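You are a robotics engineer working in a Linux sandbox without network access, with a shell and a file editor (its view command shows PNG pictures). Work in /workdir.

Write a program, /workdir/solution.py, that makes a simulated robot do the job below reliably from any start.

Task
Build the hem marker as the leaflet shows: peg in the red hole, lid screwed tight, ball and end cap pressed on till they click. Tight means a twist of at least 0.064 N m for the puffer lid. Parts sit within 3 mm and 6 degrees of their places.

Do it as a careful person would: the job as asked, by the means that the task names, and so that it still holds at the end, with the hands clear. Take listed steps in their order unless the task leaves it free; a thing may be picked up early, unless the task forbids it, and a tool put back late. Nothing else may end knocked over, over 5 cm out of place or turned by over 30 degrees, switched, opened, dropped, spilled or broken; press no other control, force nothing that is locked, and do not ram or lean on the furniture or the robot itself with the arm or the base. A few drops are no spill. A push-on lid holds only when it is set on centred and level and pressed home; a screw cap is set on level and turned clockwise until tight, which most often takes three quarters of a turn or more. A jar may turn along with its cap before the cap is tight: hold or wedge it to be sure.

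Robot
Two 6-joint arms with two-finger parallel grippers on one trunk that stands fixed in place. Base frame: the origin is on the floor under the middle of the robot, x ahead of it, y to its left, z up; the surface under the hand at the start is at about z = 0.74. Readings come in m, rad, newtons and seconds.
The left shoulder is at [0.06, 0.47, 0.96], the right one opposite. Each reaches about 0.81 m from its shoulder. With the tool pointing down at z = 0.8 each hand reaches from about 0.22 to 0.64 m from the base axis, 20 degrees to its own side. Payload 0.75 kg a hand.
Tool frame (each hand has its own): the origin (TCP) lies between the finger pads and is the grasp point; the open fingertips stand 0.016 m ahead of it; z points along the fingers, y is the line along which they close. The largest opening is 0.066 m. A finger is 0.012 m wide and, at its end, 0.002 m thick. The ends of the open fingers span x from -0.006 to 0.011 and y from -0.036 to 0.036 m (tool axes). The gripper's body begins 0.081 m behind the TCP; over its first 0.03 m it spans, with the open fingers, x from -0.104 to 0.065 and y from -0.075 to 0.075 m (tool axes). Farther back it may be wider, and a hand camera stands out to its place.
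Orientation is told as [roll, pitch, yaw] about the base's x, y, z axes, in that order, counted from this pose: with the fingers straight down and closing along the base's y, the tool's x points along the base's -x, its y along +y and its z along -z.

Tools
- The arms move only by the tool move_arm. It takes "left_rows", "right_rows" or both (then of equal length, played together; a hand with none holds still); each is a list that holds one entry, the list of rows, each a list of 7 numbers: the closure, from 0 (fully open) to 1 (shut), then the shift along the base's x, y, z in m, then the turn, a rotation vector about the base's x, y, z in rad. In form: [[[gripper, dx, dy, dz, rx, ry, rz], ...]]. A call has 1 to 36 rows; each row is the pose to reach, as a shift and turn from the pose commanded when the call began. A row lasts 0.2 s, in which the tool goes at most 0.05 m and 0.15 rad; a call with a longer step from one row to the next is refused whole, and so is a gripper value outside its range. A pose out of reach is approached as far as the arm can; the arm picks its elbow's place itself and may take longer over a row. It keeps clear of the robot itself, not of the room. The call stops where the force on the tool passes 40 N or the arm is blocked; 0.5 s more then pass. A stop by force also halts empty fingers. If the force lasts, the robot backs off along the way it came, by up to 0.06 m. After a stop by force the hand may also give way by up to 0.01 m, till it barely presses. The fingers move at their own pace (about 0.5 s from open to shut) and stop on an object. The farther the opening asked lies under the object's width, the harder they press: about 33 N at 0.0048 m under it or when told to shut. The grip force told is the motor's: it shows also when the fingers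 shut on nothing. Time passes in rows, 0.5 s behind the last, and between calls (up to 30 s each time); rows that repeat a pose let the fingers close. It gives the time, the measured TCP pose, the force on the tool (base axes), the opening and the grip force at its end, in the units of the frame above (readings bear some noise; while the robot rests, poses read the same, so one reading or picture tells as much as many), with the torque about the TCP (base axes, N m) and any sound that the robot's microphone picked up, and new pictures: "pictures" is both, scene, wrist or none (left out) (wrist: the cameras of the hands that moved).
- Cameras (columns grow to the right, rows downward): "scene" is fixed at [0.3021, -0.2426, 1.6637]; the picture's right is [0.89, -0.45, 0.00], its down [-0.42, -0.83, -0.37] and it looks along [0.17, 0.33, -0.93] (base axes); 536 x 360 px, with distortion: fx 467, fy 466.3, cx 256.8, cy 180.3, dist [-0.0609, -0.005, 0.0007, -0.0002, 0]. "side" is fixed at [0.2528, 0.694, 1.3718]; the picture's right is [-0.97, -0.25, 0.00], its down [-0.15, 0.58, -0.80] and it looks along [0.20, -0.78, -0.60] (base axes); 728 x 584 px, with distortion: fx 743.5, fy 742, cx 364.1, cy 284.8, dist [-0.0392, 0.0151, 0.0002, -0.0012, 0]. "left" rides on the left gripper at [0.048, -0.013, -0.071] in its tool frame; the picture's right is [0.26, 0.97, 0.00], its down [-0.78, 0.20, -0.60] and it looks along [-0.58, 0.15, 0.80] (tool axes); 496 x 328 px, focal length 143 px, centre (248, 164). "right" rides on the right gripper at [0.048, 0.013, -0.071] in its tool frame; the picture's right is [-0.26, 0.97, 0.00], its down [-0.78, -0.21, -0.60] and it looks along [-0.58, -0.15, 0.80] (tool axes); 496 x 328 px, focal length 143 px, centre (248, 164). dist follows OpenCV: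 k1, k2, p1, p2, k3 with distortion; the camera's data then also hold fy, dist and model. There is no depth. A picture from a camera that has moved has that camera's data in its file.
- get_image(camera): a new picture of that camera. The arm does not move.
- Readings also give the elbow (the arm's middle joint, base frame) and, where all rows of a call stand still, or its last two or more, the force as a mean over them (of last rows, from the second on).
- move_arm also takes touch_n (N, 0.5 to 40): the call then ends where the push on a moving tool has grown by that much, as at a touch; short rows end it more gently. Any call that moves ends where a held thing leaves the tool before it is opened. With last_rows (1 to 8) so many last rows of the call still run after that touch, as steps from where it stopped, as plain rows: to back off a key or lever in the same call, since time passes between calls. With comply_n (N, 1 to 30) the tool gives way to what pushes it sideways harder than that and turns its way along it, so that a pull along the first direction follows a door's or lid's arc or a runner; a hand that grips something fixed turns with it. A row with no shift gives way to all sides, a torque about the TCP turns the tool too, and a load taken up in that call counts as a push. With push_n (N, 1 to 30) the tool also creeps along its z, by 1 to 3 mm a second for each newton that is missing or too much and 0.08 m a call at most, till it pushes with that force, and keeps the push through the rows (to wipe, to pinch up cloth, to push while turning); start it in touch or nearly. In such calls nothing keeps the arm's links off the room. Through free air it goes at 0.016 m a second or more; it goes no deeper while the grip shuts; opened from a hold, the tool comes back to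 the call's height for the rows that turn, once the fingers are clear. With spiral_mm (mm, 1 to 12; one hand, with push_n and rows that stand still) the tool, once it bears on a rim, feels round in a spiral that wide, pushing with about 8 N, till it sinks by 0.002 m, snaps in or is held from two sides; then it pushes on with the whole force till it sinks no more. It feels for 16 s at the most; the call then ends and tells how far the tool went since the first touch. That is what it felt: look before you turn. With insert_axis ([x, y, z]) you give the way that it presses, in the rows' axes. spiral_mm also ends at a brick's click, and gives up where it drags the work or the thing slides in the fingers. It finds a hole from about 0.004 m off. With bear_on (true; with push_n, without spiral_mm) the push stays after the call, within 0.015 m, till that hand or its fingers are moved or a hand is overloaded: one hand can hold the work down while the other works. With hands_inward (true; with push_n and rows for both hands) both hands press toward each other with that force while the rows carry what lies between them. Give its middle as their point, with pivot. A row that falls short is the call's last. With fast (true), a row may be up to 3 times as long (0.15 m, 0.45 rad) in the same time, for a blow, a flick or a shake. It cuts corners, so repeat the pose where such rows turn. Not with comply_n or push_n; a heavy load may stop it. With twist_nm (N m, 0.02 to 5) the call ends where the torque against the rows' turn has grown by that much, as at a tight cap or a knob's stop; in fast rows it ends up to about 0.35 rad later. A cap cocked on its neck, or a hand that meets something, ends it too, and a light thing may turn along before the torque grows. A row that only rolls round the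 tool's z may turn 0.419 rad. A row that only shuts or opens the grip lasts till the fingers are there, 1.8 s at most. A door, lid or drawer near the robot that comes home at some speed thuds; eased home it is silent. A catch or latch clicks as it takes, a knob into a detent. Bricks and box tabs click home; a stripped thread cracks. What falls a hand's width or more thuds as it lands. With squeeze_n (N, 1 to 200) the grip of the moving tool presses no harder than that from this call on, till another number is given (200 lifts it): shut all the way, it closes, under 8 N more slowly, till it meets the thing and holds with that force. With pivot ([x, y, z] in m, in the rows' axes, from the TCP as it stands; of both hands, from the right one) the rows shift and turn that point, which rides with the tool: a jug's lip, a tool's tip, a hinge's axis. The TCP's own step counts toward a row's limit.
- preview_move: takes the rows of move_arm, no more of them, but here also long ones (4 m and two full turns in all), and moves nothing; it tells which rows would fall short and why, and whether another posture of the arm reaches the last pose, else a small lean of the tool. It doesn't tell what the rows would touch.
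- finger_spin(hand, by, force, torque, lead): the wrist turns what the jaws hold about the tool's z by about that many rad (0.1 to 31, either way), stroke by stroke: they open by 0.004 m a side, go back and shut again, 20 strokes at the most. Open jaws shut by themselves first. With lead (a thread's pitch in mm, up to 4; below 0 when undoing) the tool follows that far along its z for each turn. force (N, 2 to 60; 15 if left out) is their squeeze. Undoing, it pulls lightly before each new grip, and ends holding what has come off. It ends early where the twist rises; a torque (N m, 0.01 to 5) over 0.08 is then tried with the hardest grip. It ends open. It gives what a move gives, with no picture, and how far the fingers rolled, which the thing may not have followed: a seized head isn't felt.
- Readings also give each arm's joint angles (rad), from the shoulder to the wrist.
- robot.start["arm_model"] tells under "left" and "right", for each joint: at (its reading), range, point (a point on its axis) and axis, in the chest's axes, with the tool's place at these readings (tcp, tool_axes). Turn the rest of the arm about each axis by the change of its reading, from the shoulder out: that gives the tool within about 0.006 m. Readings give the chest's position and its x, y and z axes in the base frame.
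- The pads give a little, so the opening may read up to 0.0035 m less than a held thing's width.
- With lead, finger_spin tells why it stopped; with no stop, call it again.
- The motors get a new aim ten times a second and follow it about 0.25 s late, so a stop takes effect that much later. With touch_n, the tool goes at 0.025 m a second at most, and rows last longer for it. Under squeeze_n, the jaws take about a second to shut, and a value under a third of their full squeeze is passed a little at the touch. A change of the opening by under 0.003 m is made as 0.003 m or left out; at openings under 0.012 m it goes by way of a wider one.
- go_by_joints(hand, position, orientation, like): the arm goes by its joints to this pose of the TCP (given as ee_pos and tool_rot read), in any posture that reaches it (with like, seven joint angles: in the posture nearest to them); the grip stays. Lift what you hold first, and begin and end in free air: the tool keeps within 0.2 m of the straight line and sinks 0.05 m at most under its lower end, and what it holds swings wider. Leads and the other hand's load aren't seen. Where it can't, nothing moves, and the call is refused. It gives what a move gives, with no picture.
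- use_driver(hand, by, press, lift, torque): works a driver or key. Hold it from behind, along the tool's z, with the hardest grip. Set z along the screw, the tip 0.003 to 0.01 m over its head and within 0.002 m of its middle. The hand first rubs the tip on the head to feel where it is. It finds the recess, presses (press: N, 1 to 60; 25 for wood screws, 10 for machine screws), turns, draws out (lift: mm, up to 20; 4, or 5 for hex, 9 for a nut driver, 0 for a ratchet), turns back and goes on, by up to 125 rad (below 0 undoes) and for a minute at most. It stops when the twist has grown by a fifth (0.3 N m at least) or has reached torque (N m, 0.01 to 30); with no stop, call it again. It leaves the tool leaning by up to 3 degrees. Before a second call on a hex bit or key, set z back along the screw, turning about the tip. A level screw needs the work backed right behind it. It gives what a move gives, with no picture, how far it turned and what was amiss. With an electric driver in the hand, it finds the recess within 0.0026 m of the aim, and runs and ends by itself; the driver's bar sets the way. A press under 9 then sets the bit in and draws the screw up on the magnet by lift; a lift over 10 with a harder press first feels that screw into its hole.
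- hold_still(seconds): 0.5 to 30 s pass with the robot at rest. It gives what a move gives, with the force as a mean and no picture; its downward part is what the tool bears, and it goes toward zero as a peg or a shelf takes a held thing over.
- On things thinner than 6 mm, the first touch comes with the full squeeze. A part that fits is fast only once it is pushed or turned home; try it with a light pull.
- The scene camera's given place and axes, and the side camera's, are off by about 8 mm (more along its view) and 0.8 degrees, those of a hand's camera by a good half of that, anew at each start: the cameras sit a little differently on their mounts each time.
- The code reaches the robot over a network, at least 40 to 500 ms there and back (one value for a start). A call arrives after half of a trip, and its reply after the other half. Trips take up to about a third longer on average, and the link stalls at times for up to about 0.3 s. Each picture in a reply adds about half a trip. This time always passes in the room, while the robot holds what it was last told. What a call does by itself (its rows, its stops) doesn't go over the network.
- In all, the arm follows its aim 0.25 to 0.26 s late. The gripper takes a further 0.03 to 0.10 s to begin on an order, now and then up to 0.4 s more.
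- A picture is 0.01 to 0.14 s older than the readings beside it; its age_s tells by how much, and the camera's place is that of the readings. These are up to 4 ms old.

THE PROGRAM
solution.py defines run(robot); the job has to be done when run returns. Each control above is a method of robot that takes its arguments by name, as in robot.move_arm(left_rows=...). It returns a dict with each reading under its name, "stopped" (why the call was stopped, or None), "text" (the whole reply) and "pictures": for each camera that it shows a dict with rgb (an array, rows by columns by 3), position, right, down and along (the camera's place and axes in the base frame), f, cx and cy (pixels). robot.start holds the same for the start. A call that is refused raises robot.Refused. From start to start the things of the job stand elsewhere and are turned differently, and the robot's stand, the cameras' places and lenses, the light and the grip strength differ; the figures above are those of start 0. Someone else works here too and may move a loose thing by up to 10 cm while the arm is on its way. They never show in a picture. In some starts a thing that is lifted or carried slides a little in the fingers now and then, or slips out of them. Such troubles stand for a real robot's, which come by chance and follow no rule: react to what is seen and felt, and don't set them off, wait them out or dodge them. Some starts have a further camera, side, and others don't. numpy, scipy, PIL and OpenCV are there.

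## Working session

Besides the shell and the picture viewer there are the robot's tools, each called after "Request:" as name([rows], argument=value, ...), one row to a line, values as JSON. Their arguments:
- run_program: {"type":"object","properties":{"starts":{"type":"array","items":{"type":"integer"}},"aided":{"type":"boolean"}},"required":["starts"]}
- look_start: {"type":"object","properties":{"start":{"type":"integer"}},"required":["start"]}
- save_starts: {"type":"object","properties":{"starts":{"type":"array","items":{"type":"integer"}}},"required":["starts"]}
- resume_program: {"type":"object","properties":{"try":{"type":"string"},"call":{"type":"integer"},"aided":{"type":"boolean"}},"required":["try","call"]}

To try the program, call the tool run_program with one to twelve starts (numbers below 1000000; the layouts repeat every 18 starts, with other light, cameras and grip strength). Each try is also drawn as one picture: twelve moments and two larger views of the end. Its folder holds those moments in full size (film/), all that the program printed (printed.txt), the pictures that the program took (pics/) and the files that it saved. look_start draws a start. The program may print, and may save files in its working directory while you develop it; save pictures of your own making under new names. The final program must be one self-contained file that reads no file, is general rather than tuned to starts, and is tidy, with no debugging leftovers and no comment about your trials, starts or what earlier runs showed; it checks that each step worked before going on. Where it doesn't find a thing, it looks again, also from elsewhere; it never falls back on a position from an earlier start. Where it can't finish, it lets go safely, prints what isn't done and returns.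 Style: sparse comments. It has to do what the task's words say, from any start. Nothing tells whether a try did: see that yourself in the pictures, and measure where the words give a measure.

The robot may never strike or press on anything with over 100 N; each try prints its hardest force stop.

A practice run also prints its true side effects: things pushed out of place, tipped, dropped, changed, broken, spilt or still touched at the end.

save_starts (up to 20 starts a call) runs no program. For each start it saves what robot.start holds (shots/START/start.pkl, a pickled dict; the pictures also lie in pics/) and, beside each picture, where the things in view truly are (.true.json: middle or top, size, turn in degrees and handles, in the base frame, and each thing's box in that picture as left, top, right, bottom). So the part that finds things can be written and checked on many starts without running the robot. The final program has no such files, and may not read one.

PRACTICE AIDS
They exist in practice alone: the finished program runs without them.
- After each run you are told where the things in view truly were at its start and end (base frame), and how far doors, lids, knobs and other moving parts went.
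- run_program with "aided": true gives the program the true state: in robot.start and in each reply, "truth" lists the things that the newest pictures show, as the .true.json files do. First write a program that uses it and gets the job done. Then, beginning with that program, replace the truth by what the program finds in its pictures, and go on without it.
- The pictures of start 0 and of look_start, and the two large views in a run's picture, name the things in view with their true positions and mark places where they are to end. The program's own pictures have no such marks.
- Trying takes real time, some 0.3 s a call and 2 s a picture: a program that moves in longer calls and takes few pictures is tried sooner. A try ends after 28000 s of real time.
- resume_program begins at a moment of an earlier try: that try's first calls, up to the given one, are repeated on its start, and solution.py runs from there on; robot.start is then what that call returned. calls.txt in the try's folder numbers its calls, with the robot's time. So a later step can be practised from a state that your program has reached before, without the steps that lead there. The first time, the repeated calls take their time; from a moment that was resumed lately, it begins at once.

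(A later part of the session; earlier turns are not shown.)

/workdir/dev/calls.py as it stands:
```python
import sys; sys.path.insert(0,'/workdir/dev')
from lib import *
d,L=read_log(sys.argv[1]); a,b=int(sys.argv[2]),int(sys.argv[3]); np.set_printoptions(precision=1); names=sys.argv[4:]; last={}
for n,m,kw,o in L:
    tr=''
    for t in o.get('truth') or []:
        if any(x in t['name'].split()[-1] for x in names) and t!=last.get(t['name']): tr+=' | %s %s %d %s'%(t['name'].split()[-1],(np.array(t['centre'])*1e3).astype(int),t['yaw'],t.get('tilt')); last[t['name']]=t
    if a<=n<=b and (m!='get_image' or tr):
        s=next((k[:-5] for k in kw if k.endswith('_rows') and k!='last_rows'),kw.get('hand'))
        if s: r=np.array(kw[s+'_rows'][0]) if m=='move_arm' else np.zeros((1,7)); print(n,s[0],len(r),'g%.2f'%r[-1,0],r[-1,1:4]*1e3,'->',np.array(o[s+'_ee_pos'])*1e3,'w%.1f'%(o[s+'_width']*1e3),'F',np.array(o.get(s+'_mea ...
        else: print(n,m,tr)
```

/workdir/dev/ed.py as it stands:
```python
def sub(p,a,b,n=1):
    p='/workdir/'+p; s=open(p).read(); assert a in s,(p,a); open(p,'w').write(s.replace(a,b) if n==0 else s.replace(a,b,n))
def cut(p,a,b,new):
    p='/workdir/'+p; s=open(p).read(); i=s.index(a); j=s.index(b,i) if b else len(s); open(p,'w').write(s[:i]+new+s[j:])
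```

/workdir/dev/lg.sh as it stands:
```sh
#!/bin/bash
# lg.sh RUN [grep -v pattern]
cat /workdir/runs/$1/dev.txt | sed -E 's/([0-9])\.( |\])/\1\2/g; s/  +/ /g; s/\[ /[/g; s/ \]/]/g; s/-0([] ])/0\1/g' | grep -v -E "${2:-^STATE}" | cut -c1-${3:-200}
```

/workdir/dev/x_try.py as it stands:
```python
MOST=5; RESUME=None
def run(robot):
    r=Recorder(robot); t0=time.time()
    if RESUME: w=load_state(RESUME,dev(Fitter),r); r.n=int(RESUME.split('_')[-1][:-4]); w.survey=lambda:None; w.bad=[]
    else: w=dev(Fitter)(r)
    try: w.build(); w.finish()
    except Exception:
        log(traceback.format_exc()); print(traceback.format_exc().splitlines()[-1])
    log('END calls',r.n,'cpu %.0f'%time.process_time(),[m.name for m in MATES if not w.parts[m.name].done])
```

Request:
run_program(starts=[36,37,38,39,40,41,42,45,47,48,50,53], aided=true)

```text
start 36: the program ran to its end; ended at 1888 s after 755 calls; force stops 1, the hardest at 40 N; side effects: none; picture: runs/024_start36/film.png
truly, at the start (base frame, m): marker foot middle [0.58, 0.006, 0.76], turned 53.0 degrees; marker rule middle [0.462, 0.04, 0.76], turned 177.0 degrees; height peg middle [0.415, 0.131, 0.761], turned -68.0 degrees; marker slider middle [0.492, 0.254, 0.761], turned 103.0 degrees; chalk puffer middle [0.538, -0.156, 0.762], turned 80.0 degrees; chalk cartridge middle [0.595, -0.197, 0.762], turned -84.0 degrees; puffer lid middle [0.455, -0.163, 0.754], turned -57.0 degrees; puffer ball middle [0.624, -0.123, 0.759], turned 22.0 degrees; end cap middle [0.641, 0.141, 0.748], turned 65.0 degrees; rule rest middle [0.463, 0.044, 0.747], turned -93.0 degrees; neck ruff middle [0.395, -0.395, 0.745], turned 90.0 degrees
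truly, at the end (base frame, m): marker foot middle [0.559, 0.062, 0.76], turned -178.0 degrees; marker rule middle [0.578, 0.061, 0.845], turned -178.0 degrees; height peg middle [0.579, 0.066, 0.82], turned -13.0 degrees; marker slider middle [0.547, 0.06, 0.843], turned -178.0 degrees; chalk puffer middle [0.509, 0.059, 0.846], turned -178.0 degrees; chalk cartridge middle [0.519, 0.058, 0.854], turned -7.0 degrees; puffer lid middle [0.519, 0.058, 0.875], turned -105.0 degrees; puffer ball middle [0.518, 0.058, 0.906], turned 0.0 degrees; end cap middle [0.577, 0.06, 0.944], turned 99.0 degrees; model bodice middle [0.384, -0.495, 0.78], turned -90.0 degrees; satin sash middle [0.38, -0.58, 0.754], turned 90.0 degrees; neck ruff middle [0.395, -0.395, 0.745], turned 90.0 degrees; neck finial middle [0.455, -0.555, 0.753], turned 90.0 degrees; largest tulle tier middle [0.58, -0.41, 0.796], turned 90.0 degrees; large tulle tier middle [0.59, -0.595, 0.786], turned 90.0 degrees; model form foot middle [0.45, -0.755, 0.756], turned -90.0 degrees
truly, parts that move: door lever turns from 0 (shut) to 40 (open) degrees: -0 at the start, -0 to -0 on the way, -0 at the end
the foot is not where it was
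no way to take the rule
the ball did not stay in its place
the hem marker is built

start 37: the program ran to its end; ended at 308 s after 106 calls; force stops 0; side effects: none; picture: runs/024_start37/film.png
truly, at the start (base frame, m): marker foot middle [0.484, 0.044, 0.76], turned -60.0 degrees; marker rule middle [0.324, 0.097, 0.76], turned -180.0 degrees; height peg middle [0.393, 0.273, 0.761], turned 26.0 degrees; marker slider middle [0.469, 0.192, 0.761], turned -35.0 degrees; chalk puffer middle [0.421, -0.132, 0.762], turned 152.0 degrees; chalk cartridge middle [0.505, -0.085, 0.762], turned 79.0 degrees; puffer lid middle [0.514, -0.217, 0.754], turned -175.0 degrees; puffer ball middle [0.444, -0.213, 0.759], turned 160.0 degrees; end cap middle [0.355, -0.109, 0.748], turned -77.0 degrees; rule rest middle [0.324, 0.101, 0.747], turned -90.0 degrees; hem marker leaflet middle [0.67, 0.027, 0.873], turned -90.0 degrees; neck ruff middle [0.295, -0.395, 0.745], turned 90.0 degrees; largest tulle tier middle [0.48, -0.41, 0.796], turned 90.0 degrees
truly, at the end (base frame, m): marker foot middle [0.418, 0.024, 0.76], turned -123.0 degrees; marker rule middle [0.429, 0.041, 0.845], turned -123.0 degrees; height peg middle [0.393, 0.273, 0.761], turned 26.0 degrees; marker slider middle [0.469, 0.192, 0.761], turned -35.0 degrees; chalk puffer middle [0.421, -0.132, 0.762], turned 152.0 degrees; chalk cartridge middle [0.505, -0.085, 0.762], turned 79.0 degrees; puffer lid middle [0.514, -0.217, 0.754], turned -175.0 degrees; puffer ball middle [0.444, -0.213, 0.759], turned 160.0 degrees; end cap middle [0.355, -0.109, 0.748], turned -77.0 degrees; rule rest middle [0.324, 0.101, 0.747], turned -90.0 degrees; model bodice middle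 [0.284, -0.495, 0.78], turned -90.0 degrees; satin sash middle [0.28, -0.58, 0.754], turned 90.0 degrees; neck finial middle [0.355, -0.555, 0.753], turned 90.0 degrees; neck ruff middle [0.295, -0.395, 0.745], turned 90.0 degrees; largest tulle tier middle [0.48, -0.41, 0.796], turned 90.0 degrees; large tulle tier middle [0.49, -0.595, 0.786], turned 90.0 degrees
truly, parts that move: door lever turns from 0 (shut) to 40 (open) degrees: -0 at the start, -0 to -0 on the way, -0 at the end
the peg is not where it was
the peg is not where it was
the peg is not where it was
the peg is not where it was
RuntimeError: too many troubles: the peg is not where it was

start 38: the program ran to its end; ended at 1599 s after 563 calls; force stops 0; side effects: marker tip is still touched; picture: runs/024_start38/film.png
truly, at the start (base frame, m): marker foot middle [0.482, 0.087, 0.76], turned -107.0 degrees; marker rule middle [0.327, 0.002, 0.76], turned -175.0 degrees; height peg middle [0.409, 0.191, 0.761], turned -67.0 degrees; marker slider middle [0.473, 0.246, 0.761], turned 116.0 degrees; chalk puffer middle [0.349, -0.185, 0.762], turned -25.0 degrees; chalk cartridge middle [0.427, -0.226, 0.762], turned 79.0 degrees; puffer lid middle [0.543, -0.033, 0.754], turned 116.0 degrees; puffer ball middle [0.4, -0.098, 0.759], turned 49.0 degrees; end cap middle [0.497, -0.144, 0.748], turned 81.0 degrees; rule rest middle [0.327, 0.006, 0.747], turned -85.0 degrees; hem marker leaflet middle [0.677, 0.091, 0.873], turned -89.0 degrees; neck ruff middle [0.295, -0.395, 0.745], turned 90.0 degrees; largest tulle tier middle [0.48, -0.41, 0.796], turned 90.0 degrees; model bodice middle [0.284, -0.495, 0.78], turned -90.0 degrees
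truly, at the end (base frame, m): marker foot middle [0.435, 0.067, 0.76], turned -177.0 degrees; marker rule middle [0.454, 0.067, 0.845], turned -177.0 degrees; height peg middle [0.455, 0.071, 0.82], turned 2.0 degrees; marker slider middle [0.423, 0.065, 0.843], turned -177.0 degrees; chalk puffer middle [0.386, 0.062, 0.846], turned -177.0 degrees; chalk cartridge middle [0.395, 0.062, 0.854], turned -119.0 degrees; puffer lid middle [0.395, 0.062, 0.875], turned -179.0 degrees; puffer ball middle [0.394, 0.061, 0.906], turned 172.0 degrees; end cap middle [0.479, -0.16, 0.785], turned 86.0 degrees; rule rest middle [0.327, 0.006, 0.747], turned -85.0 degrees; largest tulle tier middle [0.48, -0.41, 0.796], turned 90.0 degrees; neck ruff middle [0.295, -0.395, 0.745], turned 90.0 degrees; hem marker leaflet middle [0.677, 0.091, 0.873], turned -89.0 degrees; model bodice middle [0.284, -0.495, 0.78], turned -90.0 degrees; neck finial middle [0.355, -0.555, 0.753], turned 90.0 degrees; large tulle tier middle [0.49, -0.595, 0.786], turned 90.0 degrees
truly, parts that move: door lever turns from 0 (shut) to 40 (open) degrees: -0 at the start, -0 to -0 on the way, -0 at the end
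the cap slipped out of the fingers
the cap does not go in
no straight way for the right arm
no straight way for the right arm
no straight way for the right arm
no straight way for the right arm
no straight way for the right arm
no straight way for the right arm
no straight way for the right arm
not done: cap

start 39: the program ran to its end; ended at 1726 s after 605 calls; force stops 0; side effects: none; picture: runs/024_start39/film.png
truly, at the start (base frame, m): marker foot middle [0.522, -0.013, 0.76], turned -94.0 degrees; marker rule middle [0.366, 0.027, 0.76], turned 179.0 degrees; height peg middle [0.432, 0.007, 0.761], turned 70.0 degrees; marker slider middle [0.473, 0.228, 0.761], turned 164.0 degrees; chalk puffer middle [0.488, 0.098, 0.762], turned -81.0 degrees; chalk cartridge middle [0.424, 0.075, 0.762], turned -26.0 degrees; puffer lid middle [0.462, -0.223, 0.754], turned -161.0 degrees; puffer ball middle [0.53, -0.14, 0.759], turned -110.0 degrees; end cap middle [0.314, 0.053, 0.748], turned 70.0 degrees; largest tulle tier middle [0.48, -0.41, 0.796], turned 90.0 degrees; rule rest middle [0.366, 0.031, 0.747], turned -91.0 degrees; neck ruff middle [0.295, -0.395, 0.745], turned 90.0 degrees; model bodice middle [0.284, -0.495, 0.78], turned -90.0 degrees; hem marker leaflet middle [0.682, 0.035, 0.873], turned -90.0 degrees; neck finial middle [0.355, -0.555, 0.753], turned 90.0 degrees; large tulle tier middle [0.49, -0.595, 0.786], turned 90.0 degrees
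truly, at the end (base frame, m): marker foot middle [0.522, -0.013, 0.76], turned -94.0 degrees; marker rule middle [0.524, 0.006, 0.845], turned -94.0 degrees; height peg middle [0.52, 0.007, 0.82], turned 91.0 degrees; marker slider middle [0.522, -0.025, 0.843], turned -94.0 degrees; chalk puffer middle [0.52, -0.063, 0.846], turned -94.0 degrees; chalk cartridge middle [0.52, -0.054, 0.854], turned 45.0 degrees; puffer lid middle [0.521, -0.053, 0.875], turned -122.0 degrees; puffer ball middle [0.522, -0.054, 0.906], turned 118.0 degrees; end cap middle [0.525, 0.004, 0.944], turned 127.0 degrees; model bodice middle [0.284, -0.495, 0.78], turned -90.0 degrees; neck finial middle [0.355, -0.555, 0.753], turned 90.0 degrees; satin sash middle [0.28, -0.58, 0.754], turned 90.0 degrees; neck ruff middle [0.295, -0.395, 0.745], turned 90.0 degrees; largest tulle tier middle [0.48, -0.41, 0.796], turned 90.0 degrees; large tulle tier middle [0.49, -0.595, 0.786], turned 90.0 degrees; model form foot middle [0.35, -0.755, 0.756], turned -90.0 degrees
truly, parts that move: door lever turns from 0 (shut) to 40 (open) degrees: -0 at the start, -0 to -0 on the way, -0 at the end
the peg slipped out of the fingers
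the hem marker is built

start 40: the program ran to its end; ended at 1101 s after 388 calls; force stops 0; side effects: none; picture: runs/024_start40/film.png
truly, at the start (base frame, m): marker foot middle [0.48, 0.117, 0.76], turned 10.0 degrees; marker rule middle [0.363, -0.016, 0.76], turned -180.0 degrees; height peg middle [0.531, 0.224, 0.761], turned 34.0 degrees; marker slider middle [0.387, 0.247, 0.761], turned 163.0 degrees; chalk puffer middle [0.487, -0.183, 0.762], turned 120.0 degrees; chalk cartridge middle [0.452, -0.094, 0.762], turned 157.0 degrees; puffer lid middle [0.508, -0.106, 0.754], turned 177.0 degrees; puffer ball middle [0.501, -0.001, 0.759], turned 59.0 degrees; end cap middle [0.376, 0.169, 0.748], turned 27.0 degrees; rule rest middle [0.363, -0.012, 0.747], turned -90.0 degrees; hem marker leaflet middle [0.67, 0.032, 0.873], turned -89.0 degrees; neck ruff middle [0.295, -0.395, 0.745], turned 90.0 degrees
truly, at the end (base frame, m): marker foot middle [0.466, 0.111, 0.76], turned -177.0 degrees; marker rule middle [0.485, 0.112, 0.845], turned -177.0 degrees; height peg middle [0.485, 0.116, 0.82], turned -178.0 degrees; marker slider middle [0.453, 0.111, 0.844], turned -177.0 degrees; chalk puffer middle [0.346, 0.107, 0.762], turned -99.0 degrees; chalk cartridge middle [0.452, -0.094, 0.762], turned 157.0 degrees; puffer lid middle [0.508, -0.106, 0.754], turned 177.0 degrees; puffer ball middle [0.501, -0.001, 0.759], turned 59.0 degrees; end cap middle [0.376, 0.169, 0.748], turned 27.0 degrees; rule rest middle [0.363, -0.012, 0.747], turned -90.0 degrees; model bodice middle [0.284, -0.495, 0.78], turned -90.0 degrees; satin sash middle [0.28, -0.58, 0.754], turned 90.0 degrees; neck finial middle [0.355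, -0.555, 0.753], turned 90.0 degrees; neck ruff middle [0.295, -0.395, 0.745], turned 90.0 degrees; hem marker leaflet middle [0.67, 0.032, 0.873], turned -89.0 degrees; largest tulle tier middle [0.48, -0.41, 0.796], turned 90.0 degrees
truly, parts that move: door lever turns from 0 (shut) to 40 (open) degrees: -0 at the start, -0 to -0 on the way, -0 at the end
the peg is not where it was
the peg does not go in
the grip on the puffer missed
the grip on the puffer missed
the grip on the puffer missed
the grip on the puffer missed
RuntimeError: too many troubles: the grip on the puffer missed

start 41: the program ran to its end; ended at 1827 s after 770 calls; force stops 0; side effects: none; picture: runs/024_start41/film.png
truly, at the start (base frame, m): marker foot middle [0.498, -0.063, 0.76], turned -87.0 degrees; marker rule middle [0.332, 0.004, 0.76], turned -179.0 degrees; height peg middle [0.359, 0.172, 0.761], turned -3.0 degrees; marker slider middle [0.408, 0.091, 0.761], turned -60.0 degrees; chalk puffer middle [0.435, -0.258, 0.762], turned 34.0 degrees; chalk cartridge middle [0.399, -0.009, 0.762], turned 13.0 degrees; puffer lid middle [0.51, -0.266, 0.754], turned 30.0 degrees; puffer ball middle [0.513, -0.185, 0.759], turned -165.0 degrees; end cap middle [0.523, 0.066, 0.748], turned -134.0 degrees; rule rest middle [0.332, 0.008, 0.747], turned -89.0 degrees; largest tulle tier middle [0.48, -0.51, 0.796], turned 90.0 degrees; neck ruff middle [0.295, -0.495, 0.745], turned 90.0 degrees; hem marker leaflet middle [0.686, -0.079, 0.873], turned -90.0 degrees; model bodice middle [0.284, -0.595, 0.78], turned -90.0 degrees
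truly, at the end (base frame, m): marker foot middle [0.499, -0.064, 0.76], turned -89.0 degrees; marker rule middle [0.5, -0.045, 0.845], turned -89.0 degrees; height peg middle [0.495, -0.045, 0.82], turned 76.0 degrees; marker slider middle [0.501, -0.076, 0.843], turned -89.0 degrees; chalk puffer middle [0.502, -0.114, 0.846], turned -89.0 degrees; chalk cartridge middle [0.503, -0.104, 0.854], turned -2.0 degrees; puffer lid middle [0.502, -0.105, 0.875], turned -65.0 degrees; puffer ball middle [0.503, -0.105, 0.906], turned 107.0 degrees; end cap middle [0.501, -0.047, 0.944], turned 171.0 degrees; model bodice middle [0.284, -0.595, 0.78], turned -90.0 degrees; neck ruff middle [0.295, -0.495, 0.745], turned 90.0 degrees; largest tulle tier middle [0.48, -0.51, 0.796], turned 90.0 degrees; neck finial middle [0.355, -0.655, 0.753], turned 90.0 degrees; satin sash middle [0.28, -0.68, 0.754], turned 90.0 degrees; large tulle tier middle [0.49, -0.695, 0.786], turned 90.0 degrees
truly, parts that move: door lever turns from 0 (shut) to 40 (open) degrees: -0 at the start, -0 to -0 on the way, -0 at the end
the lid is not where it was
the lid does not get tight
the lid does not get tight
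the ball does not go in
the hem marker is built

start 42: the program ran to its end; ended at 1795 s after 649 calls; force stops 0; side effects: none; picture: runs/024_start42/film.png
truly, at the start (base frame, m): marker foot middle [0.509, 0.02, 0.76], turned -89.0 degrees; marker rule middle [0.362, 0.046, 0.76], turned 179.0 degrees; height peg middle [0.402, 0.14, 0.761], turned -79.0 degrees; marker slider middle [0.483, 0.233, 0.761], turned -167.0 degrees; chalk puffer middle [0.343, -0.222, 0.762], turned 168.0 degrees; chalk cartridge middle [0.489, 0.132, 0.762], turned 45.0 degrees; puffer lid middle [0.38, -0.126, 0.754], turned -31.0 degrees; puffer ball middle [0.526, -0.122, 0.759], turned 154.0 degrees; end cap middle [0.546, 0.169, 0.748], turned -103.0 degrees; rule rest middle [0.362, 0.05, 0.747], turned -91.0 degrees; hem marker leaflet middle [0.682, 0.035, 0.873], turned -90.0 degrees; neck ruff middle [0.295, -0.395, 0.745], turned 90.0 degrees; largest tulle tier middle [0.48, -0.41, 0.796], turned 90.0 degrees; model bodice middle [0.284, -0.495, 0.78], turned -90.0 degrees
truly, at the end (base frame, m): marker foot middle [0.452, -0.023, 0.76], turned -99.0 degrees; marker rule middle [0.456, -0.004, 0.845], turned -99.0 degrees; height peg middle [0.452, -0.003, 0.82], turned -114.0 degrees; marker slider middle [0.451, -0.035, 0.843], turned -99.0 degrees; chalk puffer middle [0.445, -0.072, 0.846], turned -99.0 degrees; puffer lid middle [0.448, -0.063, 0.875], turned -78.0 degrees; puffer ball middle [0.448, -0.064, 0.906], turned 95.0 degrees; end cap middle [0.457, -0.006, 0.944], turned -113.0 degrees; model bodice middle [0.284, -0.495, 0.78], turned -90.0 degrees; satin sash middle [0.28, -0.58, 0.754], turned 90.0 degrees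; neck finial middle [0.355, -0.555, 0.753], turned 90.0 degrees; neck ruff middle [0.295, -0.395, 0.745], turned 90.0 degrees; largest tulle tier middle [0.48, -0.41, 0.796], turned 90.0 degrees; large tulle tier middle [0.49, -0.595, 0.786], turned 90.0 degrees; model form foot middle [0.35, -0.755, 0.756], turned -90.0 degrees
truly, parts that move: door lever turns from 0 (shut) to 40 (open) degrees: -0 at the start, -0 to -0 on the way, -0 at the end
the ball does not go in
the hem marker is built

start 45: the program ran to its end; ended at 1417 s after 600 calls; force stops 0; side effects: none; picture: runs/024_start45/film.png
truly, at the start (base frame, m): marker foot middle [0.524, 0.016, 0.76], turned 117.0 degrees; marker rule middle [0.419, -0.041, 0.76], turned -178.0 degrees; height peg middle [0.475, 0.156, 0.761], turned -104.0 degrees; marker slider middle [0.414, 0.226, 0.761], turned 2.0 degrees; chalk puffer middle [0.542, -0.161, 0.762], turned -72.0 degrees; chalk cartridge middle [0.396, -0.181, 0.762], turned -20.0 degrees; puffer lid middle [0.365, 0.076, 0.754], turned -106.0 degrees; puffer ball middle [0.436, -0.263, 0.759], turned -51.0 degrees; end cap middle [0.582, 0.208, 0.748], turned -112.0 degrees; rule rest middle [0.419, -0.037, 0.747], turned -88.0 degrees; neck ruff middle [0.345, -0.445, 0.745], turned 90.0 degrees; largest tulle tier middle [0.53, -0.46, 0.796], turned 90.0 degrees; hem marker leaflet middle [0.728, -0.025, 0.873], turned -88.0 degrees
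truly, at the end (base frame, m): marker foot middle [0.522, 0.079, 0.76], turned -165.0 degrees; marker rule middle [0.54, 0.083, 0.845], turned -165.0 degrees; height peg middle [0.54, 0.088, 0.82], turned -2.0 degrees; marker slider middle [0.51, 0.075, 0.843], turned -165.0 degrees; chalk puffer middle [0.474, 0.065, 0.846], turned -165.0 degrees; chalk cartridge middle [0.482, 0.067, 0.854], turned 19.0 degrees; puffer lid middle [0.483, 0.067, 0.875], turned -175.0 degrees; puffer ball middle [0.482, 0.067, 0.906], turned 166.0 degrees; end cap middle [0.539, 0.082, 0.944], turned -55.0 degrees; model bodice middle [0.334, -0.545, 0.78], turned -90.0 degrees; neck ruff middle [0.345, -0.445, 0.745], turned 90.0 degrees; satin sash middle [0.33, -0.63, 0.754], turned 90.0 degrees; neck finial middle [0.405, -0.605, 0.753], turned 90.0 degrees; largest tulle tier middle [0.53, -0.46, 0.796], turned 90.0 degrees; large tulle tier middle [0.54, -0.645, 0.786], turned 90.0 degrees; model form foot middle [0.4, -0.805, 0.756], turned -90.0 degrees
truly, parts that move: door lever turns from 0 (shut) to 40 (open) degrees: -0 at the start, -0 to -0 on the way, -0 at the end
the hem marker is built

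start 47: the program ran to its end; ended at 1643 s after 700 calls; force stops 0; side effects: none; picture: runs/024_start47/film.png
truly, at the start (base frame, m): marker foot middle [0.466, 0.099, 0.76], turned 72.0 degrees; marker rule middle [0.348, 0.021, 0.76], turned -172.0 degrees; height peg middle [0.561, 0.137, 0.761], turned 6.0 degrees; marker slider middle [0.39, 0.238, 0.761], turned -81.0 degrees; chalk puffer middle [0.341, -0.195, 0.762], turned 170.0 degrees; chalk cartridge middle [0.559, -0.188, 0.762], turned 118.0 degrees; puffer lid middle [0.532, -0.034, 0.754], turned -59.0 degrees; puffer ball middle [0.434, -0.162, 0.759], turned 59.0 degrees; end cap middle [0.523, -0.142, 0.748], turned 127.0 degrees; rule rest middle [0.347, 0.025, 0.747], turned -82.0 degrees; largest tulle tier middle [0.48, -0.41, 0.796], turned 90.0 degrees; neck ruff middle [0.295, -0.395, 0.745], turned 90.0 degrees; model bodice middle [0.284, -0.495, 0.78], turned -90.0 degrees; hem marker leaflet middle [0.686, 0.026, 0.873], turned -91.0 degrees
truly, at the end (base frame, m): marker foot middle [0.467, 0.05, 0.76], turned 175.0 degrees; marker rule middle [0.486, 0.047, 0.845], turned 175.0 degrees; height peg middle [0.487, 0.052, 0.82], turned -5.0 degrees; marker slider middle [0.455, 0.05, 0.843], turned 175.0 degrees; chalk puffer middle [0.417, 0.053, 0.846], turned 175.0 degrees; chalk cartridge middle [0.426, 0.051, 0.854], turned 179.0 degrees; puffer lid middle [0.427, 0.052, 0.875], turned -42.0 degrees; puffer ball middle [0.426, 0.051, 0.906], turned 31.0 degrees; end cap middle [0.485, 0.046, 0.944], turned 101.0 degrees; model bodice middle [0.284, -0.495, 0.78], turned -90.0 degrees; satin sash middle [0.28, -0.58, 0.754], turned 90.0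 degrees; neck ruff middle [0.295, -0.395, 0.745], turned 90.0 degrees; neck finial middle [0.355, -0.555, 0.753], turned 90.0 degrees; largest tulle tier middle [0.48, -0.41, 0.796], turned 90.0 degrees; large tulle tier middle [0.49, -0.595, 0.786], turned 90.0 degrees; model form foot middle [0.35, -0.755, 0.756], turned -90.0 degrees
truly, parts that move: door lever turns from 0 (shut) to 40 (open) degrees: -0 at the start, -0 to -0 on the way, -0 at the end
the ball did not stay in its place
the grip on the ball missed
the grip on the ball missed
the hem marker is built

start 48: the program ran to its end; ended at 1722 s after 761 calls; force stops 0; side effects: none; picture: runs/024_start48/film.png
truly, at the start (base frame, m): marker foot middle [0.541, 0.113, 0.76], turned 11.0 degrees; marker rule middle [0.429, 0.125, 0.76], turned -179.0 degrees; height peg middle [0.354, 0.151, 0.761], turned 2.0 degrees; marker slider middle [0.539, 0.219, 0.761], turned -20.0 degrees; chalk puffer middle [0.542, -0.056, 0.762], turned 125.0 degrees; chalk cartridge middle [0.418, -0.163, 0.762], turned -39.0 degrees; puffer lid middle [0.438, -0.075, 0.754], turned 66.0 degrees; puffer ball middle [0.587, -0.149, 0.759], turned -94.0 degrees; end cap middle [0.597, 0.286, 0.748], turned 66.0 degrees; rule rest middle [0.429, 0.129, 0.747], turned -89.0 degrees; neck ruff middle [0.345, -0.345, 0.745], turned 90.0 degrees; largest tulle tier middle [0.53, -0.36, 0.796], turned 90.0 degrees; model bodice middle [0.334, -0.445, 0.78], turned -90.0 degrees; hem marker leaflet middle [0.737, 0.111, 0.873], turned -91.0 degrees
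truly, at the end (base frame, m): marker foot middle [0.534, 0.207, 0.76], turned -98.0 degrees; marker rule middle [0.538, 0.225, 0.845], turned -98.0 degrees; height peg middle [0.533, 0.226, 0.82], turned 83.0 degrees; marker slider middle [0.533, 0.194, 0.843], turned -98.0 degrees; chalk puffer middle [0.528, 0.157, 0.846], turned -98.0 degrees; chalk cartridge middle [0.53, 0.166, 0.854], turned 32.0 degrees; puffer lid middle [0.53, 0.166, 0.875], turned 147.0 degrees; puffer ball middle [0.531, 0.165, 0.906], turned -158.0 degrees; end cap middle [0.539, 0.223, 0.944], turned 41.0 degrees; model bodice middle [0.334, -0.445, 0.78], turned -90.0 degrees; satin sash middle [0.33, -0.53, 0.754], turned 90.0 degrees; neck finial middle [0.405, -0.505, 0.753], turned 90.0 degrees; neck ruff middle [0.345, -0.345, 0.745], turned 90.0 degrees; large tulle tier middle [0.54, -0.545, 0.786], turned 90.0 degrees; largest tulle tier middle [0.53, -0.36, 0.796], turned 90.0 degrees; model form foot middle [0.4, -0.705, 0.756], turned -90.0 degrees
no way to take the puffer
the hem marker is built

start 50: the program ran to its end; ended at 1704 s after 672 calls; force stops 0; side effects: none; picture: runs/024_start50/film.png
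truly, at the start (base frame, m): marker foot middle [0.456, -0.064, 0.76], turned 92.0 degrees; marker rule middle [0.35, -0.091, 0.76], turned -172.0 degrees; height peg middle [0.368, -0.23, 0.761], turned -39.0 degrees; marker slider middle [0.397, 0.077, 0.761], turned -85.0 degrees; chalk puffer middle [0.508, -0.275, 0.762], turned 52.0 degrees; chalk cartridge middle [0.433, -0.315, 0.762], turned 39.0 degrees; puffer lid middle [0.507, -0.194, 0.754], turned 81.0 degrees; puffer ball middle [0.623, -0.335, 0.759], turned -30.0 degrees; end cap middle [0.49, 0.102, 0.748], turned -13.0 degrees; rule rest middle [0.35, -0.087, 0.747], turned -82.0 degrees; largest tulle tier middle [0.48, -0.51, 0.796], turned 90.0 degrees; neck ruff middle [0.295, -0.495, 0.745], turned 90.0 degrees; hem marker leaflet middle [0.682, -0.065, 0.873], turned -90.0 degrees; model bodice middle [0.284, -0.595, 0.78], turned -90.0 degrees
truly, at the end (base frame, m): marker foot middle [0.453, -0.086, 0.76], turned -83.0 degrees; marker rule middle [0.452, -0.067, 0.845], turned -83.0 degrees; height peg middle [0.448, -0.067, 0.82], turned -83.0 degrees; marker slider middle [0.456, -0.098, 0.843], turned -83.0 degrees; chalk puffer middle [0.461, -0.135, 0.846], turned -82.0 degrees; chalk cartridge middle [0.458, -0.124, 0.855], turned -41.0 degrees; puffer lid middle [0.46, -0.125, 0.875], turned 66.0 degrees; puffer ball middle [0.461, -0.126, 0.906], turned -7.0 degrees; end cap middle [0.454, -0.068, 0.944], turned 20.0 degrees; model bodice middle [0.284, -0.595, 0.78], turned -90.0 degrees; neck ruff middle [0.295, -0.495, 0.745], turned 90.0 degrees; largest tulle tier middle [0.48, -0.51, 0.796], turned 90.0 degrees; neck finial middle [0.355, -0.655, 0.753], turned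 90.0 degrees; satin sash middle [0.28, -0.68, 0.754], turned 90.0 degrees; large tulle tier middle [0.49, -0.695, 0.786], turned 90.0 degrees
truly, parts that move: door lever turns from 0 (shut) to 40 (open) degrees: -0 at the start, -0 to -0 on the way, -0 at the end; door turns from 0 (shut) to 100 (open) degrees: 0 at the start, 0 to 0 on the way, 0 at the end
the ball slipped out of the fingers
the hem marker is built

start 53: the program ran to its end; ended at 191 s after 81 calls; force stops 0; side effects: none; picture: runs/024_start53/film.png
truly, at the start (base frame, m): marker foot middle [0.523, 0.07, 0.76], turned -94.0 degrees; marker rule middle [0.404, 0.174, 0.76], turned 153.0 degrees; height peg middle [0.37, 0.322, 0.761], turned -95.0 degrees; marker slider middle [0.559, 0.304, 0.761], turned 61.0 degrees; chalk puffer middle [0.573, -0.135, 0.762], turned 95.0 degrees; chalk cartridge middle [0.535, -0.076, 0.762], turned -72.0 degrees; puffer lid middle [0.474, -0.068, 0.754], turned -58.0 degrees; puffer ball middle [0.397, -0.035, 0.759], turned 140.0 degrees; end cap middle [0.57, 0.206, 0.748], turned 53.0 degrees; rule rest middle [0.406, 0.177, 0.747], turned -117.0 degrees; neck ruff middle [0.345, -0.345, 0.745], turned 90.0 degrees; hem marker leaflet middle [0.719, 0.114, 0.873], turned -87.0 degrees; largest tulle tier middle [0.53, -0.36, 0.796], turned 90.0 degrees
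truly, at the end (base frame, m): marker foot middle [0.523, 0.07, 0.76], turned -94.0 degrees; marker rule middle [0.524, 0.09, 0.845], turned -93.0 degrees; height peg middle [0.37, 0.322, 0.761], turned -95.0 degrees; marker slider middle [0.559, 0.304, 0.761], turned 61.0 degrees; chalk puffer middle [0.573, -0.135, 0.762], turned 95.0 degrees; chalk cartridge middle [0.535, -0.076, 0.762], turned -72.0 degrees; puffer lid middle [0.474, -0.068, 0.754], turned -58.0 degrees; puffer ball middle [0.397, -0.035, 0.759], turned 140.0 degrees; end cap middle [0.57, 0.206, 0.748], turned 53.0 degrees; rule rest middle [0.406, 0.177, 0.747], turned -117.0 degrees; model bodice middle [0.334, -0.445, 0.78], turned -90.0 degrees; satin sash middle [0.33, -0.53, 0.754], turned 90.0 degrees; neck finial middle [0.405, -0.505, 0.753], turned 90.0 degrees; neck ruff middle [0.345, -0.345, 0.745], turned 90.0 degrees; large tulle tier middle [0.54, -0.545, 0.786], turned 90.0 degrees; largest tulle tier middle [0.53, -0.36, 0.796], turned 90.0 degrees
the peg is not where it was
the peg is not where it was
the peg is not where it was
the peg is not where it was
RuntimeError: too many troubles: the peg is not where it was
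```

```bash
cd /workdir; for r in 37 53; do echo == $r; dev/lg.sh 024_start$r 'STATE|anchor|seen|feed' 210 | tail -22; done; echo; dev/lg.sh 024_start40 'STATE|anchor' 210 | tail -32
```

```text
== 37
 File "solution.py", line 1833, in take
 raise Trouble(f'the {part.name} is not where it was')
<run_path>.Trouble: the peg is not where it was

During handling of the above exception, another exception occurred:

Traceback (most recent call last):
 File "solution.py", line 2366, in run
 try: w.build(); w.finish()
 ~~~~~~~^^
 File "solution.py", line 2035, in build
 if not self.complete(mate):
 ~~~~~~~~~~~~~^^^^^^
 File "solution.py", line 2026, in complete
 self.advance(mate)
 ~~~~~~~~~~~~^^^^^^
 File "solution.py", line 2327, in advance
 if s.bad.count(mate.name)>=MOST: raise RuntimeError('too many troubles: '+str(t))
 ^^^^^^^^^^^^^^^^^^^^^^^^^^^^^^^^^^^^^^^^^^^^^^^^
RuntimeError: too many troubles: the peg is not where it was

END calls 106 cpu 50 ['peg', 'slider', 'puffer', 'cartridge', 'lid', 'ball', 'cap']
== 53
 File "solution.py", line 1833, in take
 raise Trouble(f'the {part.name} is not where it was')
<run_path>.Trouble: the peg is not where it was

During handling of the above exception, another exception occurred:

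Traceback (most recent call last):
 File "solution.py", line 2366, in run
 try: w.build(); w.finish()
 ~~~~~~~^^
 File "solution.py", line 2035, in build
 if not self.complete(mate):
 ~~~~~~~~~~~~~^^^^^^
 File "solution.py", line 2026, in complete
 self.advance(mate)
 ~~~~~~~~~~~~^^^^^^
 File "solution.py", line 2327, in advance
 if s.bad.count(mate.name)>=MOST: raise RuntimeError('too many troubles: '+str(t))
 ^^^^^^^^^^^^^^^^^^^^^^^^^^^^^^^^^^^^^^^^^^^^^^^^
RuntimeError: too many troubles: the peg is not where it was

END calls 81 cpu 34 ['peg', 'slider', 'puffer', 'cartridge', 'lid', 'ball', 'cap']

 ~~~~~~~~~~^^^^^^
 File "solution.py", line 1947, in fetch
 self.pick(arm, part, T, grasp)
 ~~~~~~~~~^^^^^^^^^^^^^^^^^^^^^
 File "solution.py", line 2315, in pick
 log(s.robot.n,'PICK',part.name,arm.side,'z',(T@g.T)[:3,2].round(1),'at',T[:3,3]*1e3,'t %.0f cpu %.0f'%(s.robot.clock,time.process_time())); super().pick(arm,part,T,g)
 ~~~~~~~~~~~~^^^^^^^^^^^^^^
 File "solution.py", line 1848, in pick
 self.take(arm, part, T, grasp)
 ~~~~~~~~~^^^^^^^^^^^^^^^^^^^^^
 File "solution.py", line 1841, in take
 raise Trouble(f'the grip on the {part.name} missed')
<run_path>.Trouble: the grip on the puffer missed

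During handling of the above exception, another exception occurred:

Traceback (most recent call last):
 File "solution.py", line 2366, in run
 try: w.build(); w.finish()
 ~~~~~~~^^
 File "solution.py", line 2035, in build
 if not self.complete(mate):
 ~~~~~~~~~~~~~^^^^^^
 File "solution.py", line 2026, in complete
 self.advance(mate)
 ~~~~~~~~~~~~^^^^^^
 File "solution.py", line 2327, in advance
 if s.bad.count(mate.name)>=MOST: raise RuntimeError('too many troubles: '+str(t))
 ^^^^^^^^^^^^^^^^^^^^^^^^^^^^^^^^^^^^^^^^^^^^^^^^
RuntimeError: too many troubles: the grip on the puffer missed

END calls 388 cpu 111 ['puffer', 'cartridge', 'lid', 'ball', 'cap']
```

```bash
cd /workdir; python3 - <<'EOF'
import sys; sys.path.insert(0,'dev')
from ed import *
sub('dev/x_try.py',"    except Exception:\n","    except RuntimeError as e: print(e)\n    except Exception:\n")
EOF
X='STATE|anchor|^ ?File|~~|\^\^|raise|Trouble:|^$|During|Traceback|self\.|try:|return|log\(|Runtime'; for r in 37 53; do echo == $r; dev/lg.sh 024_start$r "$X|seen|feed" 170 | tail -24; done; echo; dev/lg.sh 024_start40 "$X" 170 | tail -32
```

```text
== 37
69 look l r foo 0.89/634 rul 0.86/291 sli 1.00/20 cap 0.94/50
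74 look l r foo 0.89/677 rul 0.95/338 sli 0.89/40 puf 0.77/37 car 1.00/28 cap 0.93/50
74 rule FREE q0.87 rul [429 41 845] y-123 t0 | foo [418 24 760] y-123 t0 side [0 0] past 33.9 out -0.1 slant [0.1 0 0.1]
79 look s foo 0.96/232 rul 0.97/65 peg 0.89/17 sli 0.83/122 puf 0.86/76 lid 0.99/31 bal 1.00/32
79 PICK peg left z [-0.4 -0.1 -0.9] at [388.5 270.3 782.3] t 209 cpu 39
82 look l foo 0.96/324 rul 0.95/49 peg 0.95/78 sli 0.97/538 puf 0.83/54 bal 0.97/27
82 TROUBLE the peg is not where it was peg [393 273 761] y26 t0
85 look s foo 0.97/232 rul 0.96/65 peg 0.90/17 sli 0.85/122 puf 0.85/76 lid 0.99/31 bal 1.00/32
85 PICK peg left z [-0.4 -0.2 -0.9] at [388.8 271.1 782.3] t 231 cpu 42
88 look l foo 0.97/256 rul 1.00/29 peg 0.95/78 sli 0.98/531 puf 0.91/31 car 0.98/46 lid 0.70/37
88 TROUBLE the peg is not where it was peg [393 273 761] y26 t0
91 look s foo 0.97/232 rul 0.97/65 peg 0.91/17 sli 0.85/122 puf 0.85/76 lid 0.99/31 bal 1.00/32
91 PICK peg left z [-0.4 -0.2 -0.9] at [388.8 271.3 782.3] t 253 cpu 44
94 look l foo 0.98/223 rul 0.92/16 peg 0.95/76 sli 0.96/514 puf 0.96/25 car 0.98/43 lid 0.74/34
94 TROUBLE the peg is not where it was peg [393 273 761] y26 t0
97 look s foo 0.97/231 rul 0.97/65 peg 0.91/17 sli 0.84/122 puf 0.86/76 lid 0.99/31 bal 1.00/32
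97 PICK peg left z [-0.4 -0.2 -0.9] at [388.8 271.8 782.3] t 275 cpu 47
100 look l foo 0.98/288 rul 1.00/38 peg 0.97/80 sli 0.97/533 puf 0.84/43 car 1.00/30 lid 1.00/19 bal 1.00/18
100 TROUBLE the peg is not where it was peg [393 273 761] y26 t0
103 look s foo 0.97/232 rul 0.95/65 peg 0.90/17 sli 0.83/122 puf 0.86/76 lid 0.99/31 bal 1.00/32
103 PICK peg left z [-0.4 -0.2 -0.9] at [388.7 271.8 782.3] t 297 cpu 49
106 look l foo 0.97/300 rul 1.00/47 peg 0.97/77 sli 0.98/541 puf 0.76/61 car 1.00/21 bal 1.00/25
106 TROUBLE the peg is not where it was peg [393 273 761] y26 t0
END calls 106 cpu 50 ['peg', 'slider', 'puffer', 'cartridge', 'lid', 'ball', 'cap']
== 53
54 look l r foo 0.88/619 rul 0.88/259 sli 0.76/218 car 1.00/18 lid 0.85/71 cap 0.96/39
59 look l r foo 0.87/685 rul 0.93/368 sli 0.87/413 puf 0.96/26 car 1.00/18 lid 0.89/71 cap 0.93/37
59 rule FREE q0.82 rul [524 90 845] y-93 t0 | foo [523 70 760] y-94 t0 side [0 -0.1] past 33.9 out -0.1 slant [0.1 0.1 0]
63 look s foo 0.90/246 rul 0.90/43 peg 0.96/19 sli 0.87/147 puf 0.93/90 car 0.87/15 lid 0.99/34 bal 1.00/36 cap 0.71/15
63 PICK peg left z [-0.2 0.1 -1] at [371.3 320.5 782.3] t 148 cpu 26
65 look l peg 0.98/48 sli 0.89/216 cap 0.91/24
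65 TROUBLE the peg is not where it was peg [370 322 761] y-95 t0
67 look s foo 0.92/246 rul 0.92/44 peg 0.97/19 sli 0.83/147 puf 0.90/90 car 0.90/15 lid 0.99/34 bal 0.99/36 cap 0.75/15
67 PICK peg left z [-0.2 0.1 -1] at [371.6 320.5 782.3] t 157 cpu 28
69 look l peg 0.93/49 sli 0.90/217 cap 0.84/24
69 TROUBLE the peg is not where it was peg [370 322 761] y-95 t0
71 look s foo 0.91/246 rul 0.98/44 peg 0.96/19 sli 0.85/147 puf 0.91/90 car 0.90/15 lid 0.99/34 bal 0.99/36 cap 0.79/15
71 PICK peg left z [-0.2 0.1 -1] at [371.8 320.6 782.3] t 166 cpu 30
73 look l peg 0.95/47 sli 0.89/217 cap 0.88/24
73 TROUBLE the peg is not where it was peg [370 322 761] y-95 t0
75 look s foo 0.93/246 rul 0.99/44 peg 0.98/19 sli 0.83/147 puf 0.89/90 car 0.87/15 lid 0.99/34 bal 0.98/36 cap 0.79/15
75 PICK peg left z [-0.2 0.1 -1] at [371.6 320.7 782.3] t 176 cpu 32
77 look l peg 0.96/49 sli 0.90/217 cap 0.84/24
77 TROUBLE the peg is not where it was peg [370 322 761] y-95 t0
79 look s foo 0.92/246 rul 0.94/44 peg 0.98/19 sli 0.85/147 puf 0.88/90 car 0.90/15 lid 0.99/34 bal 0.99/36 cap 0.75/15
79 PICK peg left z [-0.2 0 -1] at [371.6 320.7 782.3] t 185 cpu 34
81 look l peg 0.94/50 sli 0.83/226
81 TROUBLE the peg is not where it was peg [370 322 761] y-95 t0
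END calls 81 cpu 34 ['peg', 'slider', 'puffer', 'cartridge', 'lid', 'ball', 'cap']

324 look l foo 1.00/109 puf 0.93/181 car 0.98/47 lid 0.95/72 bal 0.76/112
328 TROUBLE the grip on the puffer missed puf [361 -131 762] y158 t0
331 look s foo 0.93/244 rul 0.93/30 sli 0.71/150 puf 0.89/90 lid 0.98/38 bal 0.94/38 cap 0.80/17
331 PICK puffer right z [0.6 -0.2 -0.8] at [380.3 -137.3 740] t 946 cpu 104
334 look r foo 0.94/323 puf 0.93/213 car 0.98/53 lid 0.97/77 bal 0.77/89
336 look r foo 0.99/261 puf 0.92/245 car 0.94/65 lid 0.96/96 bal 0.66/110
340 look r foo 0.96/328 puf 0.89/253 car 0.96/52 lid 0.97/79 bal 0.81/83
340 held [-0.7 0.1 -0.5 0.4 -0.2 -0.1] width 29.1
340 PUT puffer [354.1 113 740] up [0 0 1]
344 look r foo 0.97/214 sli 0.91/290 puf 0.91/256 bal 0.56/25 cap 0.74/31
348 look r foo 0.98/327 sli 0.70/296 puf 0.95/202 cap 0.84/30
350 look s foo 0.92/246 rul 0.96/30 sli 0.74/147 puf 0.76/100 lid 0.98/38 bal 0.93/38 cap 0.73/17
350 PICK puffer left z [0.1 0.4 -0.9] at [353.8 114.2 740] t 1001 cpu 107
352 look l foo 0.91/273 peg 0.88/56 sli 0.97/386 puf 0.99/141 cap 0.82/27
354 look l foo 0.98/230 peg 0.86/54 sli 0.95/451 puf 0.95/166 car 1.00/17 cap 0.79/27
358 TROUBLE the grip on the puffer missed puf [346 107 762] y-99 t0
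360 look s foo 0.93/247 rul 0.96/30 sli 0.73/147 puf 0.78/100 lid 0.98/38 bal 0.93/38 cap 0.73/17
360 PICK puffer left z [0 0 -1] at [353.5 114.1 740] t 1028 cpu 108
362 look l foo 0.96/374 peg 0.94/40 sli 0.94/357 puf 0.92/182 cap 0.97/25
364 look l foo 0.94/431 sli 0.84/248 puf 0.95/200 cap 0.97/28
368 TROUBLE the grip on the puffer missed puf [346 107 762] y-99 t0
370 look s foo 0.92/247 rul 0.96/30 sli 0.74/150 puf 0.77/100 lid 0.98/38 bal 0.95/38 cap 0.77/17
370 PICK puffer left z [0.1 0.4 -0.9] at [353.6 114.1 740] t 1054 cpu 109
372 look l foo 0.94/550 rul 0.96/49 peg 0.83/17 sli 0.90/224 puf 0.96/187 cap 0.86/24
374 look l foo 0.88/677 rul 0.92/60 peg 0.95/21 sli 0.98/100 puf 0.96/231 cap 0.86/25
378 TROUBLE the grip on the puffer missed puf [346 107 762] y-99 t0
380 look s foo 0.92/247 rul 0.92/30 sli 0.73/150 puf 0.76/100 lid 0.98/38 bal 0.94/38 cap 0.73/17
380 PICK puffer left z [0 0.2 -1] at [353.7 114.2 740.1] t 1082 cpu 110
382 look l foo 0.95/306 peg 0.84/66 sli 0.91/454 puf 0.95/157 cap 0.86/28
384 look l foo 0.95/335 peg 0.74/81 sli 0.85/374 puf 0.95/198 car 1.00/19 cap 0.75/40
388 TROUBLE the grip on the puffer missed puf [346 107 762] y-99 t0
END calls 388 cpu 111 ['puffer', 'cartridge', 'lid', 'ball', 'cap']
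```

```bash
cd /workdir; X='STATE|anchor|^ ?File|~~|\^\^|raise|Trouble:|^$|During|Traceback|self\.|try:|return|log\(|Runtime'; dev/lg.sh 024_start40 "$X|look|seen|feed" 170 | head -60; python3 dev/calls.py 024_start40 362 368 | cut -c1-200; cat dev/multi.py | head -20
```

```text
27 DRAG left 484,117,10 -> 488,130,-56
 got 488,128,-53
39 DRAG left 488,128,-53 -> 458,133,-123
 got 460,134,-120
51 DRAG left 460,134,-120 -> 460,107,179
60 lean l F [-1 8 1] foo [466 112 760] y-177 t0
61 lean l F [8 2 7] foo [465 112 760] y-177 t0
 got 469,112,-177
68 PICK rule left z [0 -0.1 -1] at [367.2 82.4 759.7] t 170 cpu 29
76 held [-2.1 0.1 -1.4 -0.1 -0.7 0.2] width 19.3
76 FIT rule left tool z [0.1 -1 0.1]
100 rule FREE q0.91 rul [486 113 845] y-178 t0 | foo [466 112 760] y-177 t0 side [-0.1 0.1] past 33.7 out 0.1 slant [0 0 0]
105 PICK peg left z [0.2 -0.7 -0.7] at [535.5 223.3 740] t 257 cpu 38
113 held [0 0.3 0.8 0.3 -1.1 -0.5] width 14.6
113 PUT peg [379.9 105.1 747.7] up [1 0 0]
123 PICK peg left z [0 0 -1] at [379 108.6 748.4] t 309 cpu 46
126 TROUBLE the peg is not where it was peg [312 130 748] y48 t90
129 PICK peg left z [-0.1 0.1 -1] at [332.2 114.6 747.7] t 336 cpu 48
137 held [-5.8 -0.1 3.8 -0.1 -0.2 0.8] width 14.6
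137 FIT peg left tool z [0.9 -0.1 -0.5]
177 TROUBLE the peg does not go in peg [490 161 819] y-176 t91
177 PUT peg [332.4 114.4 747.7] up [1 0 0]
188 PICK peg left z [-0.1 0.1 -1] at [331.5 109.5 747.6] t 552 cpu 87
196 held [0.5 0.1 3.6 0.1 -0.1 0.6] width 14.6
196 FIT peg left tool z [1 -0.1 -0.3]
242 peg FREE q0.88 peg [486 116 820] y-180 t86 | rul [486 112 845] y-177 t0 side [0.1 -1.4] past 24.0 out 0.2 slant [-4.4 -0.3 -0.3]
248 PICK slider left z [0.7 -0.2 -0.7] at [421.2 237 740] t 728 cpu 93
257 held [4.7 -0.3 4.2 -1.2 0.7 0.5] width 19.0
257 FIT slider left tool z [0.8 0 -0.7]
287 slider FREE q0.93 sli [453 111 844] y-177 t2 | rul [485 112 845] y-177 t1 side [-0.3 0.1] past 112.2 out 0.0 slant [-0.1 -0.9 -0.1]
297 lean l F [-2 2 -2] peg [485 115 820] y-177 t86
287 POKE out 0.4 q0.00 True peg [485 116 820] y-178 t86 | rul [485 112 845] y-177 t1
302 PICK puffer right z [0 0 -1] at [502.4 -193.6 740] t 867 cpu 100
310 held [-0.1 -0.1 2.1 0.2 0.2 0.4] width 28.8
310 PUT puffer [382 -137.4 740] up [0 0 1]
319 PICK puffer left z [0.7 -0.3 -0.7] at [379.9 -137.1 740] t 907 cpu 102
328 TROUBLE the grip on the puffer missed puf [361 -131 762] y158 t0
331 PICK puffer right z [0.6 -0.2 -0.8] at [380.3 -137.3 740] t 946 cpu 104
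340 held [-0.7 0.1 -0.5 0.4 -0.2 -0.1] width 29.1
340 PUT puffer [354.1 113 740] up [0 0 1]
350 PICK puffer left z [0.1 0.4 -0.9] at [353.8 114.2 740] t 1001 cpu 107
358 TROUBLE the grip on the puffer missed puf [346 107 762] y-99 t0
360 PICK puffer left z [0 0 -1] at [353.5 114.1 740] t 1028 cpu 108
368 TROUBLE the grip on the puffer missed puf [346 107 762] y-99 t0
370 PICK puffer left z [0.1 0.4 -0.9] at [353.6 114.1 740] t 1054 cpu 109
378 TROUBLE the grip on the puffer missed puf [346 107 762] y-99 t0
380 PICK puffer left z [0 0.2 -1] at [353.7 114.2 740.1] t 1082 cpu 110
388 TROUBLE the grip on the puffer missed puf [346 107 762] y-99 t0
END calls 388 cpu 111 ['puffer', 'cartridge', 'lid', 'ball', 'cap']
363 l 9 g0.16 [ -3.8   4.6 -32.5] -> [347.9 118.3 825.8] w55.7 F [-0.  1.  1.]  
365 l 14 g0.34 [  5.8   4.6 -18.6] -> [350.8 118.9 808.2] w43.7 F [ 0. -1.  1.]  
366 l 4 g1.00 [0. 0. 0.] -> [351.1 120.1 807. ] w0.0 F [-1.  0.  1.]  
367 l 4 g0.34 [0. 0. 0.] -> [351.6 120.5 806.9] w43.1 F [-1.  1.  1.]  
368 l 9 g0.34 [ 3.7 -3.8 88.9] -> [352.1 119.9 882.3] w43.1 F [-0.  0. -2.]  
"""multi.py zoom run:N[l|r|s][@u,v,r] ...  -> v/a.png ; @part centres on the truth position of that part (scene only)"""
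import sys,glob,cv2,numpy as np
z=float(sys.argv[1]); ims=[]
for a in sys.argv[2:]:
    r,a=a.split(':'); run=sorted(glob.glob('/workdir/runs/*'+r))[-1]
    a=a.split('@'); box=[int(x) for x in a[1].split(',')] if len(a)>1 else None
    for f in sorted(glob.glob(f'{run}/look_{int(a[0].rstrip("lrs")):03d}_{a[0][-1] if a[0][-1] in "lrs" else ""}*.png')):
        im=cv2.imread(f)
        if box: im=cv2.warpAffine(im,np.array([[1,0,box[2]-2*box[0]],[0,1,box[2]-2*box[1]]],float),(2*box[2],2*box[2]))
        im=cv2.resize(im,None,fx=z,fy=z,interpolation=cv2.INTER_AREA if z<1 else cv2.INTER_NEAREST); cv2.putText(im,r+' '+f.split('look_')[1][:-4],(3,14),0,0.5,(0,255,255)); ims.append(im)
h,w=max(i.shape[0] for i in ims),max(i.shape[1] for i in ims); c=max(1,min(len(ims),1500//w)); W=np.zeros((-(-len(ims)//c)*h,c*w,3),np.uint8)
for k,im in enumerate(ims): W[k//c*h:k//c*h+im.shape[0],k%c*w:k%c*w+im.shape[1]]=im
cv2.imwrite('/workdir/v/a.png',W)
```

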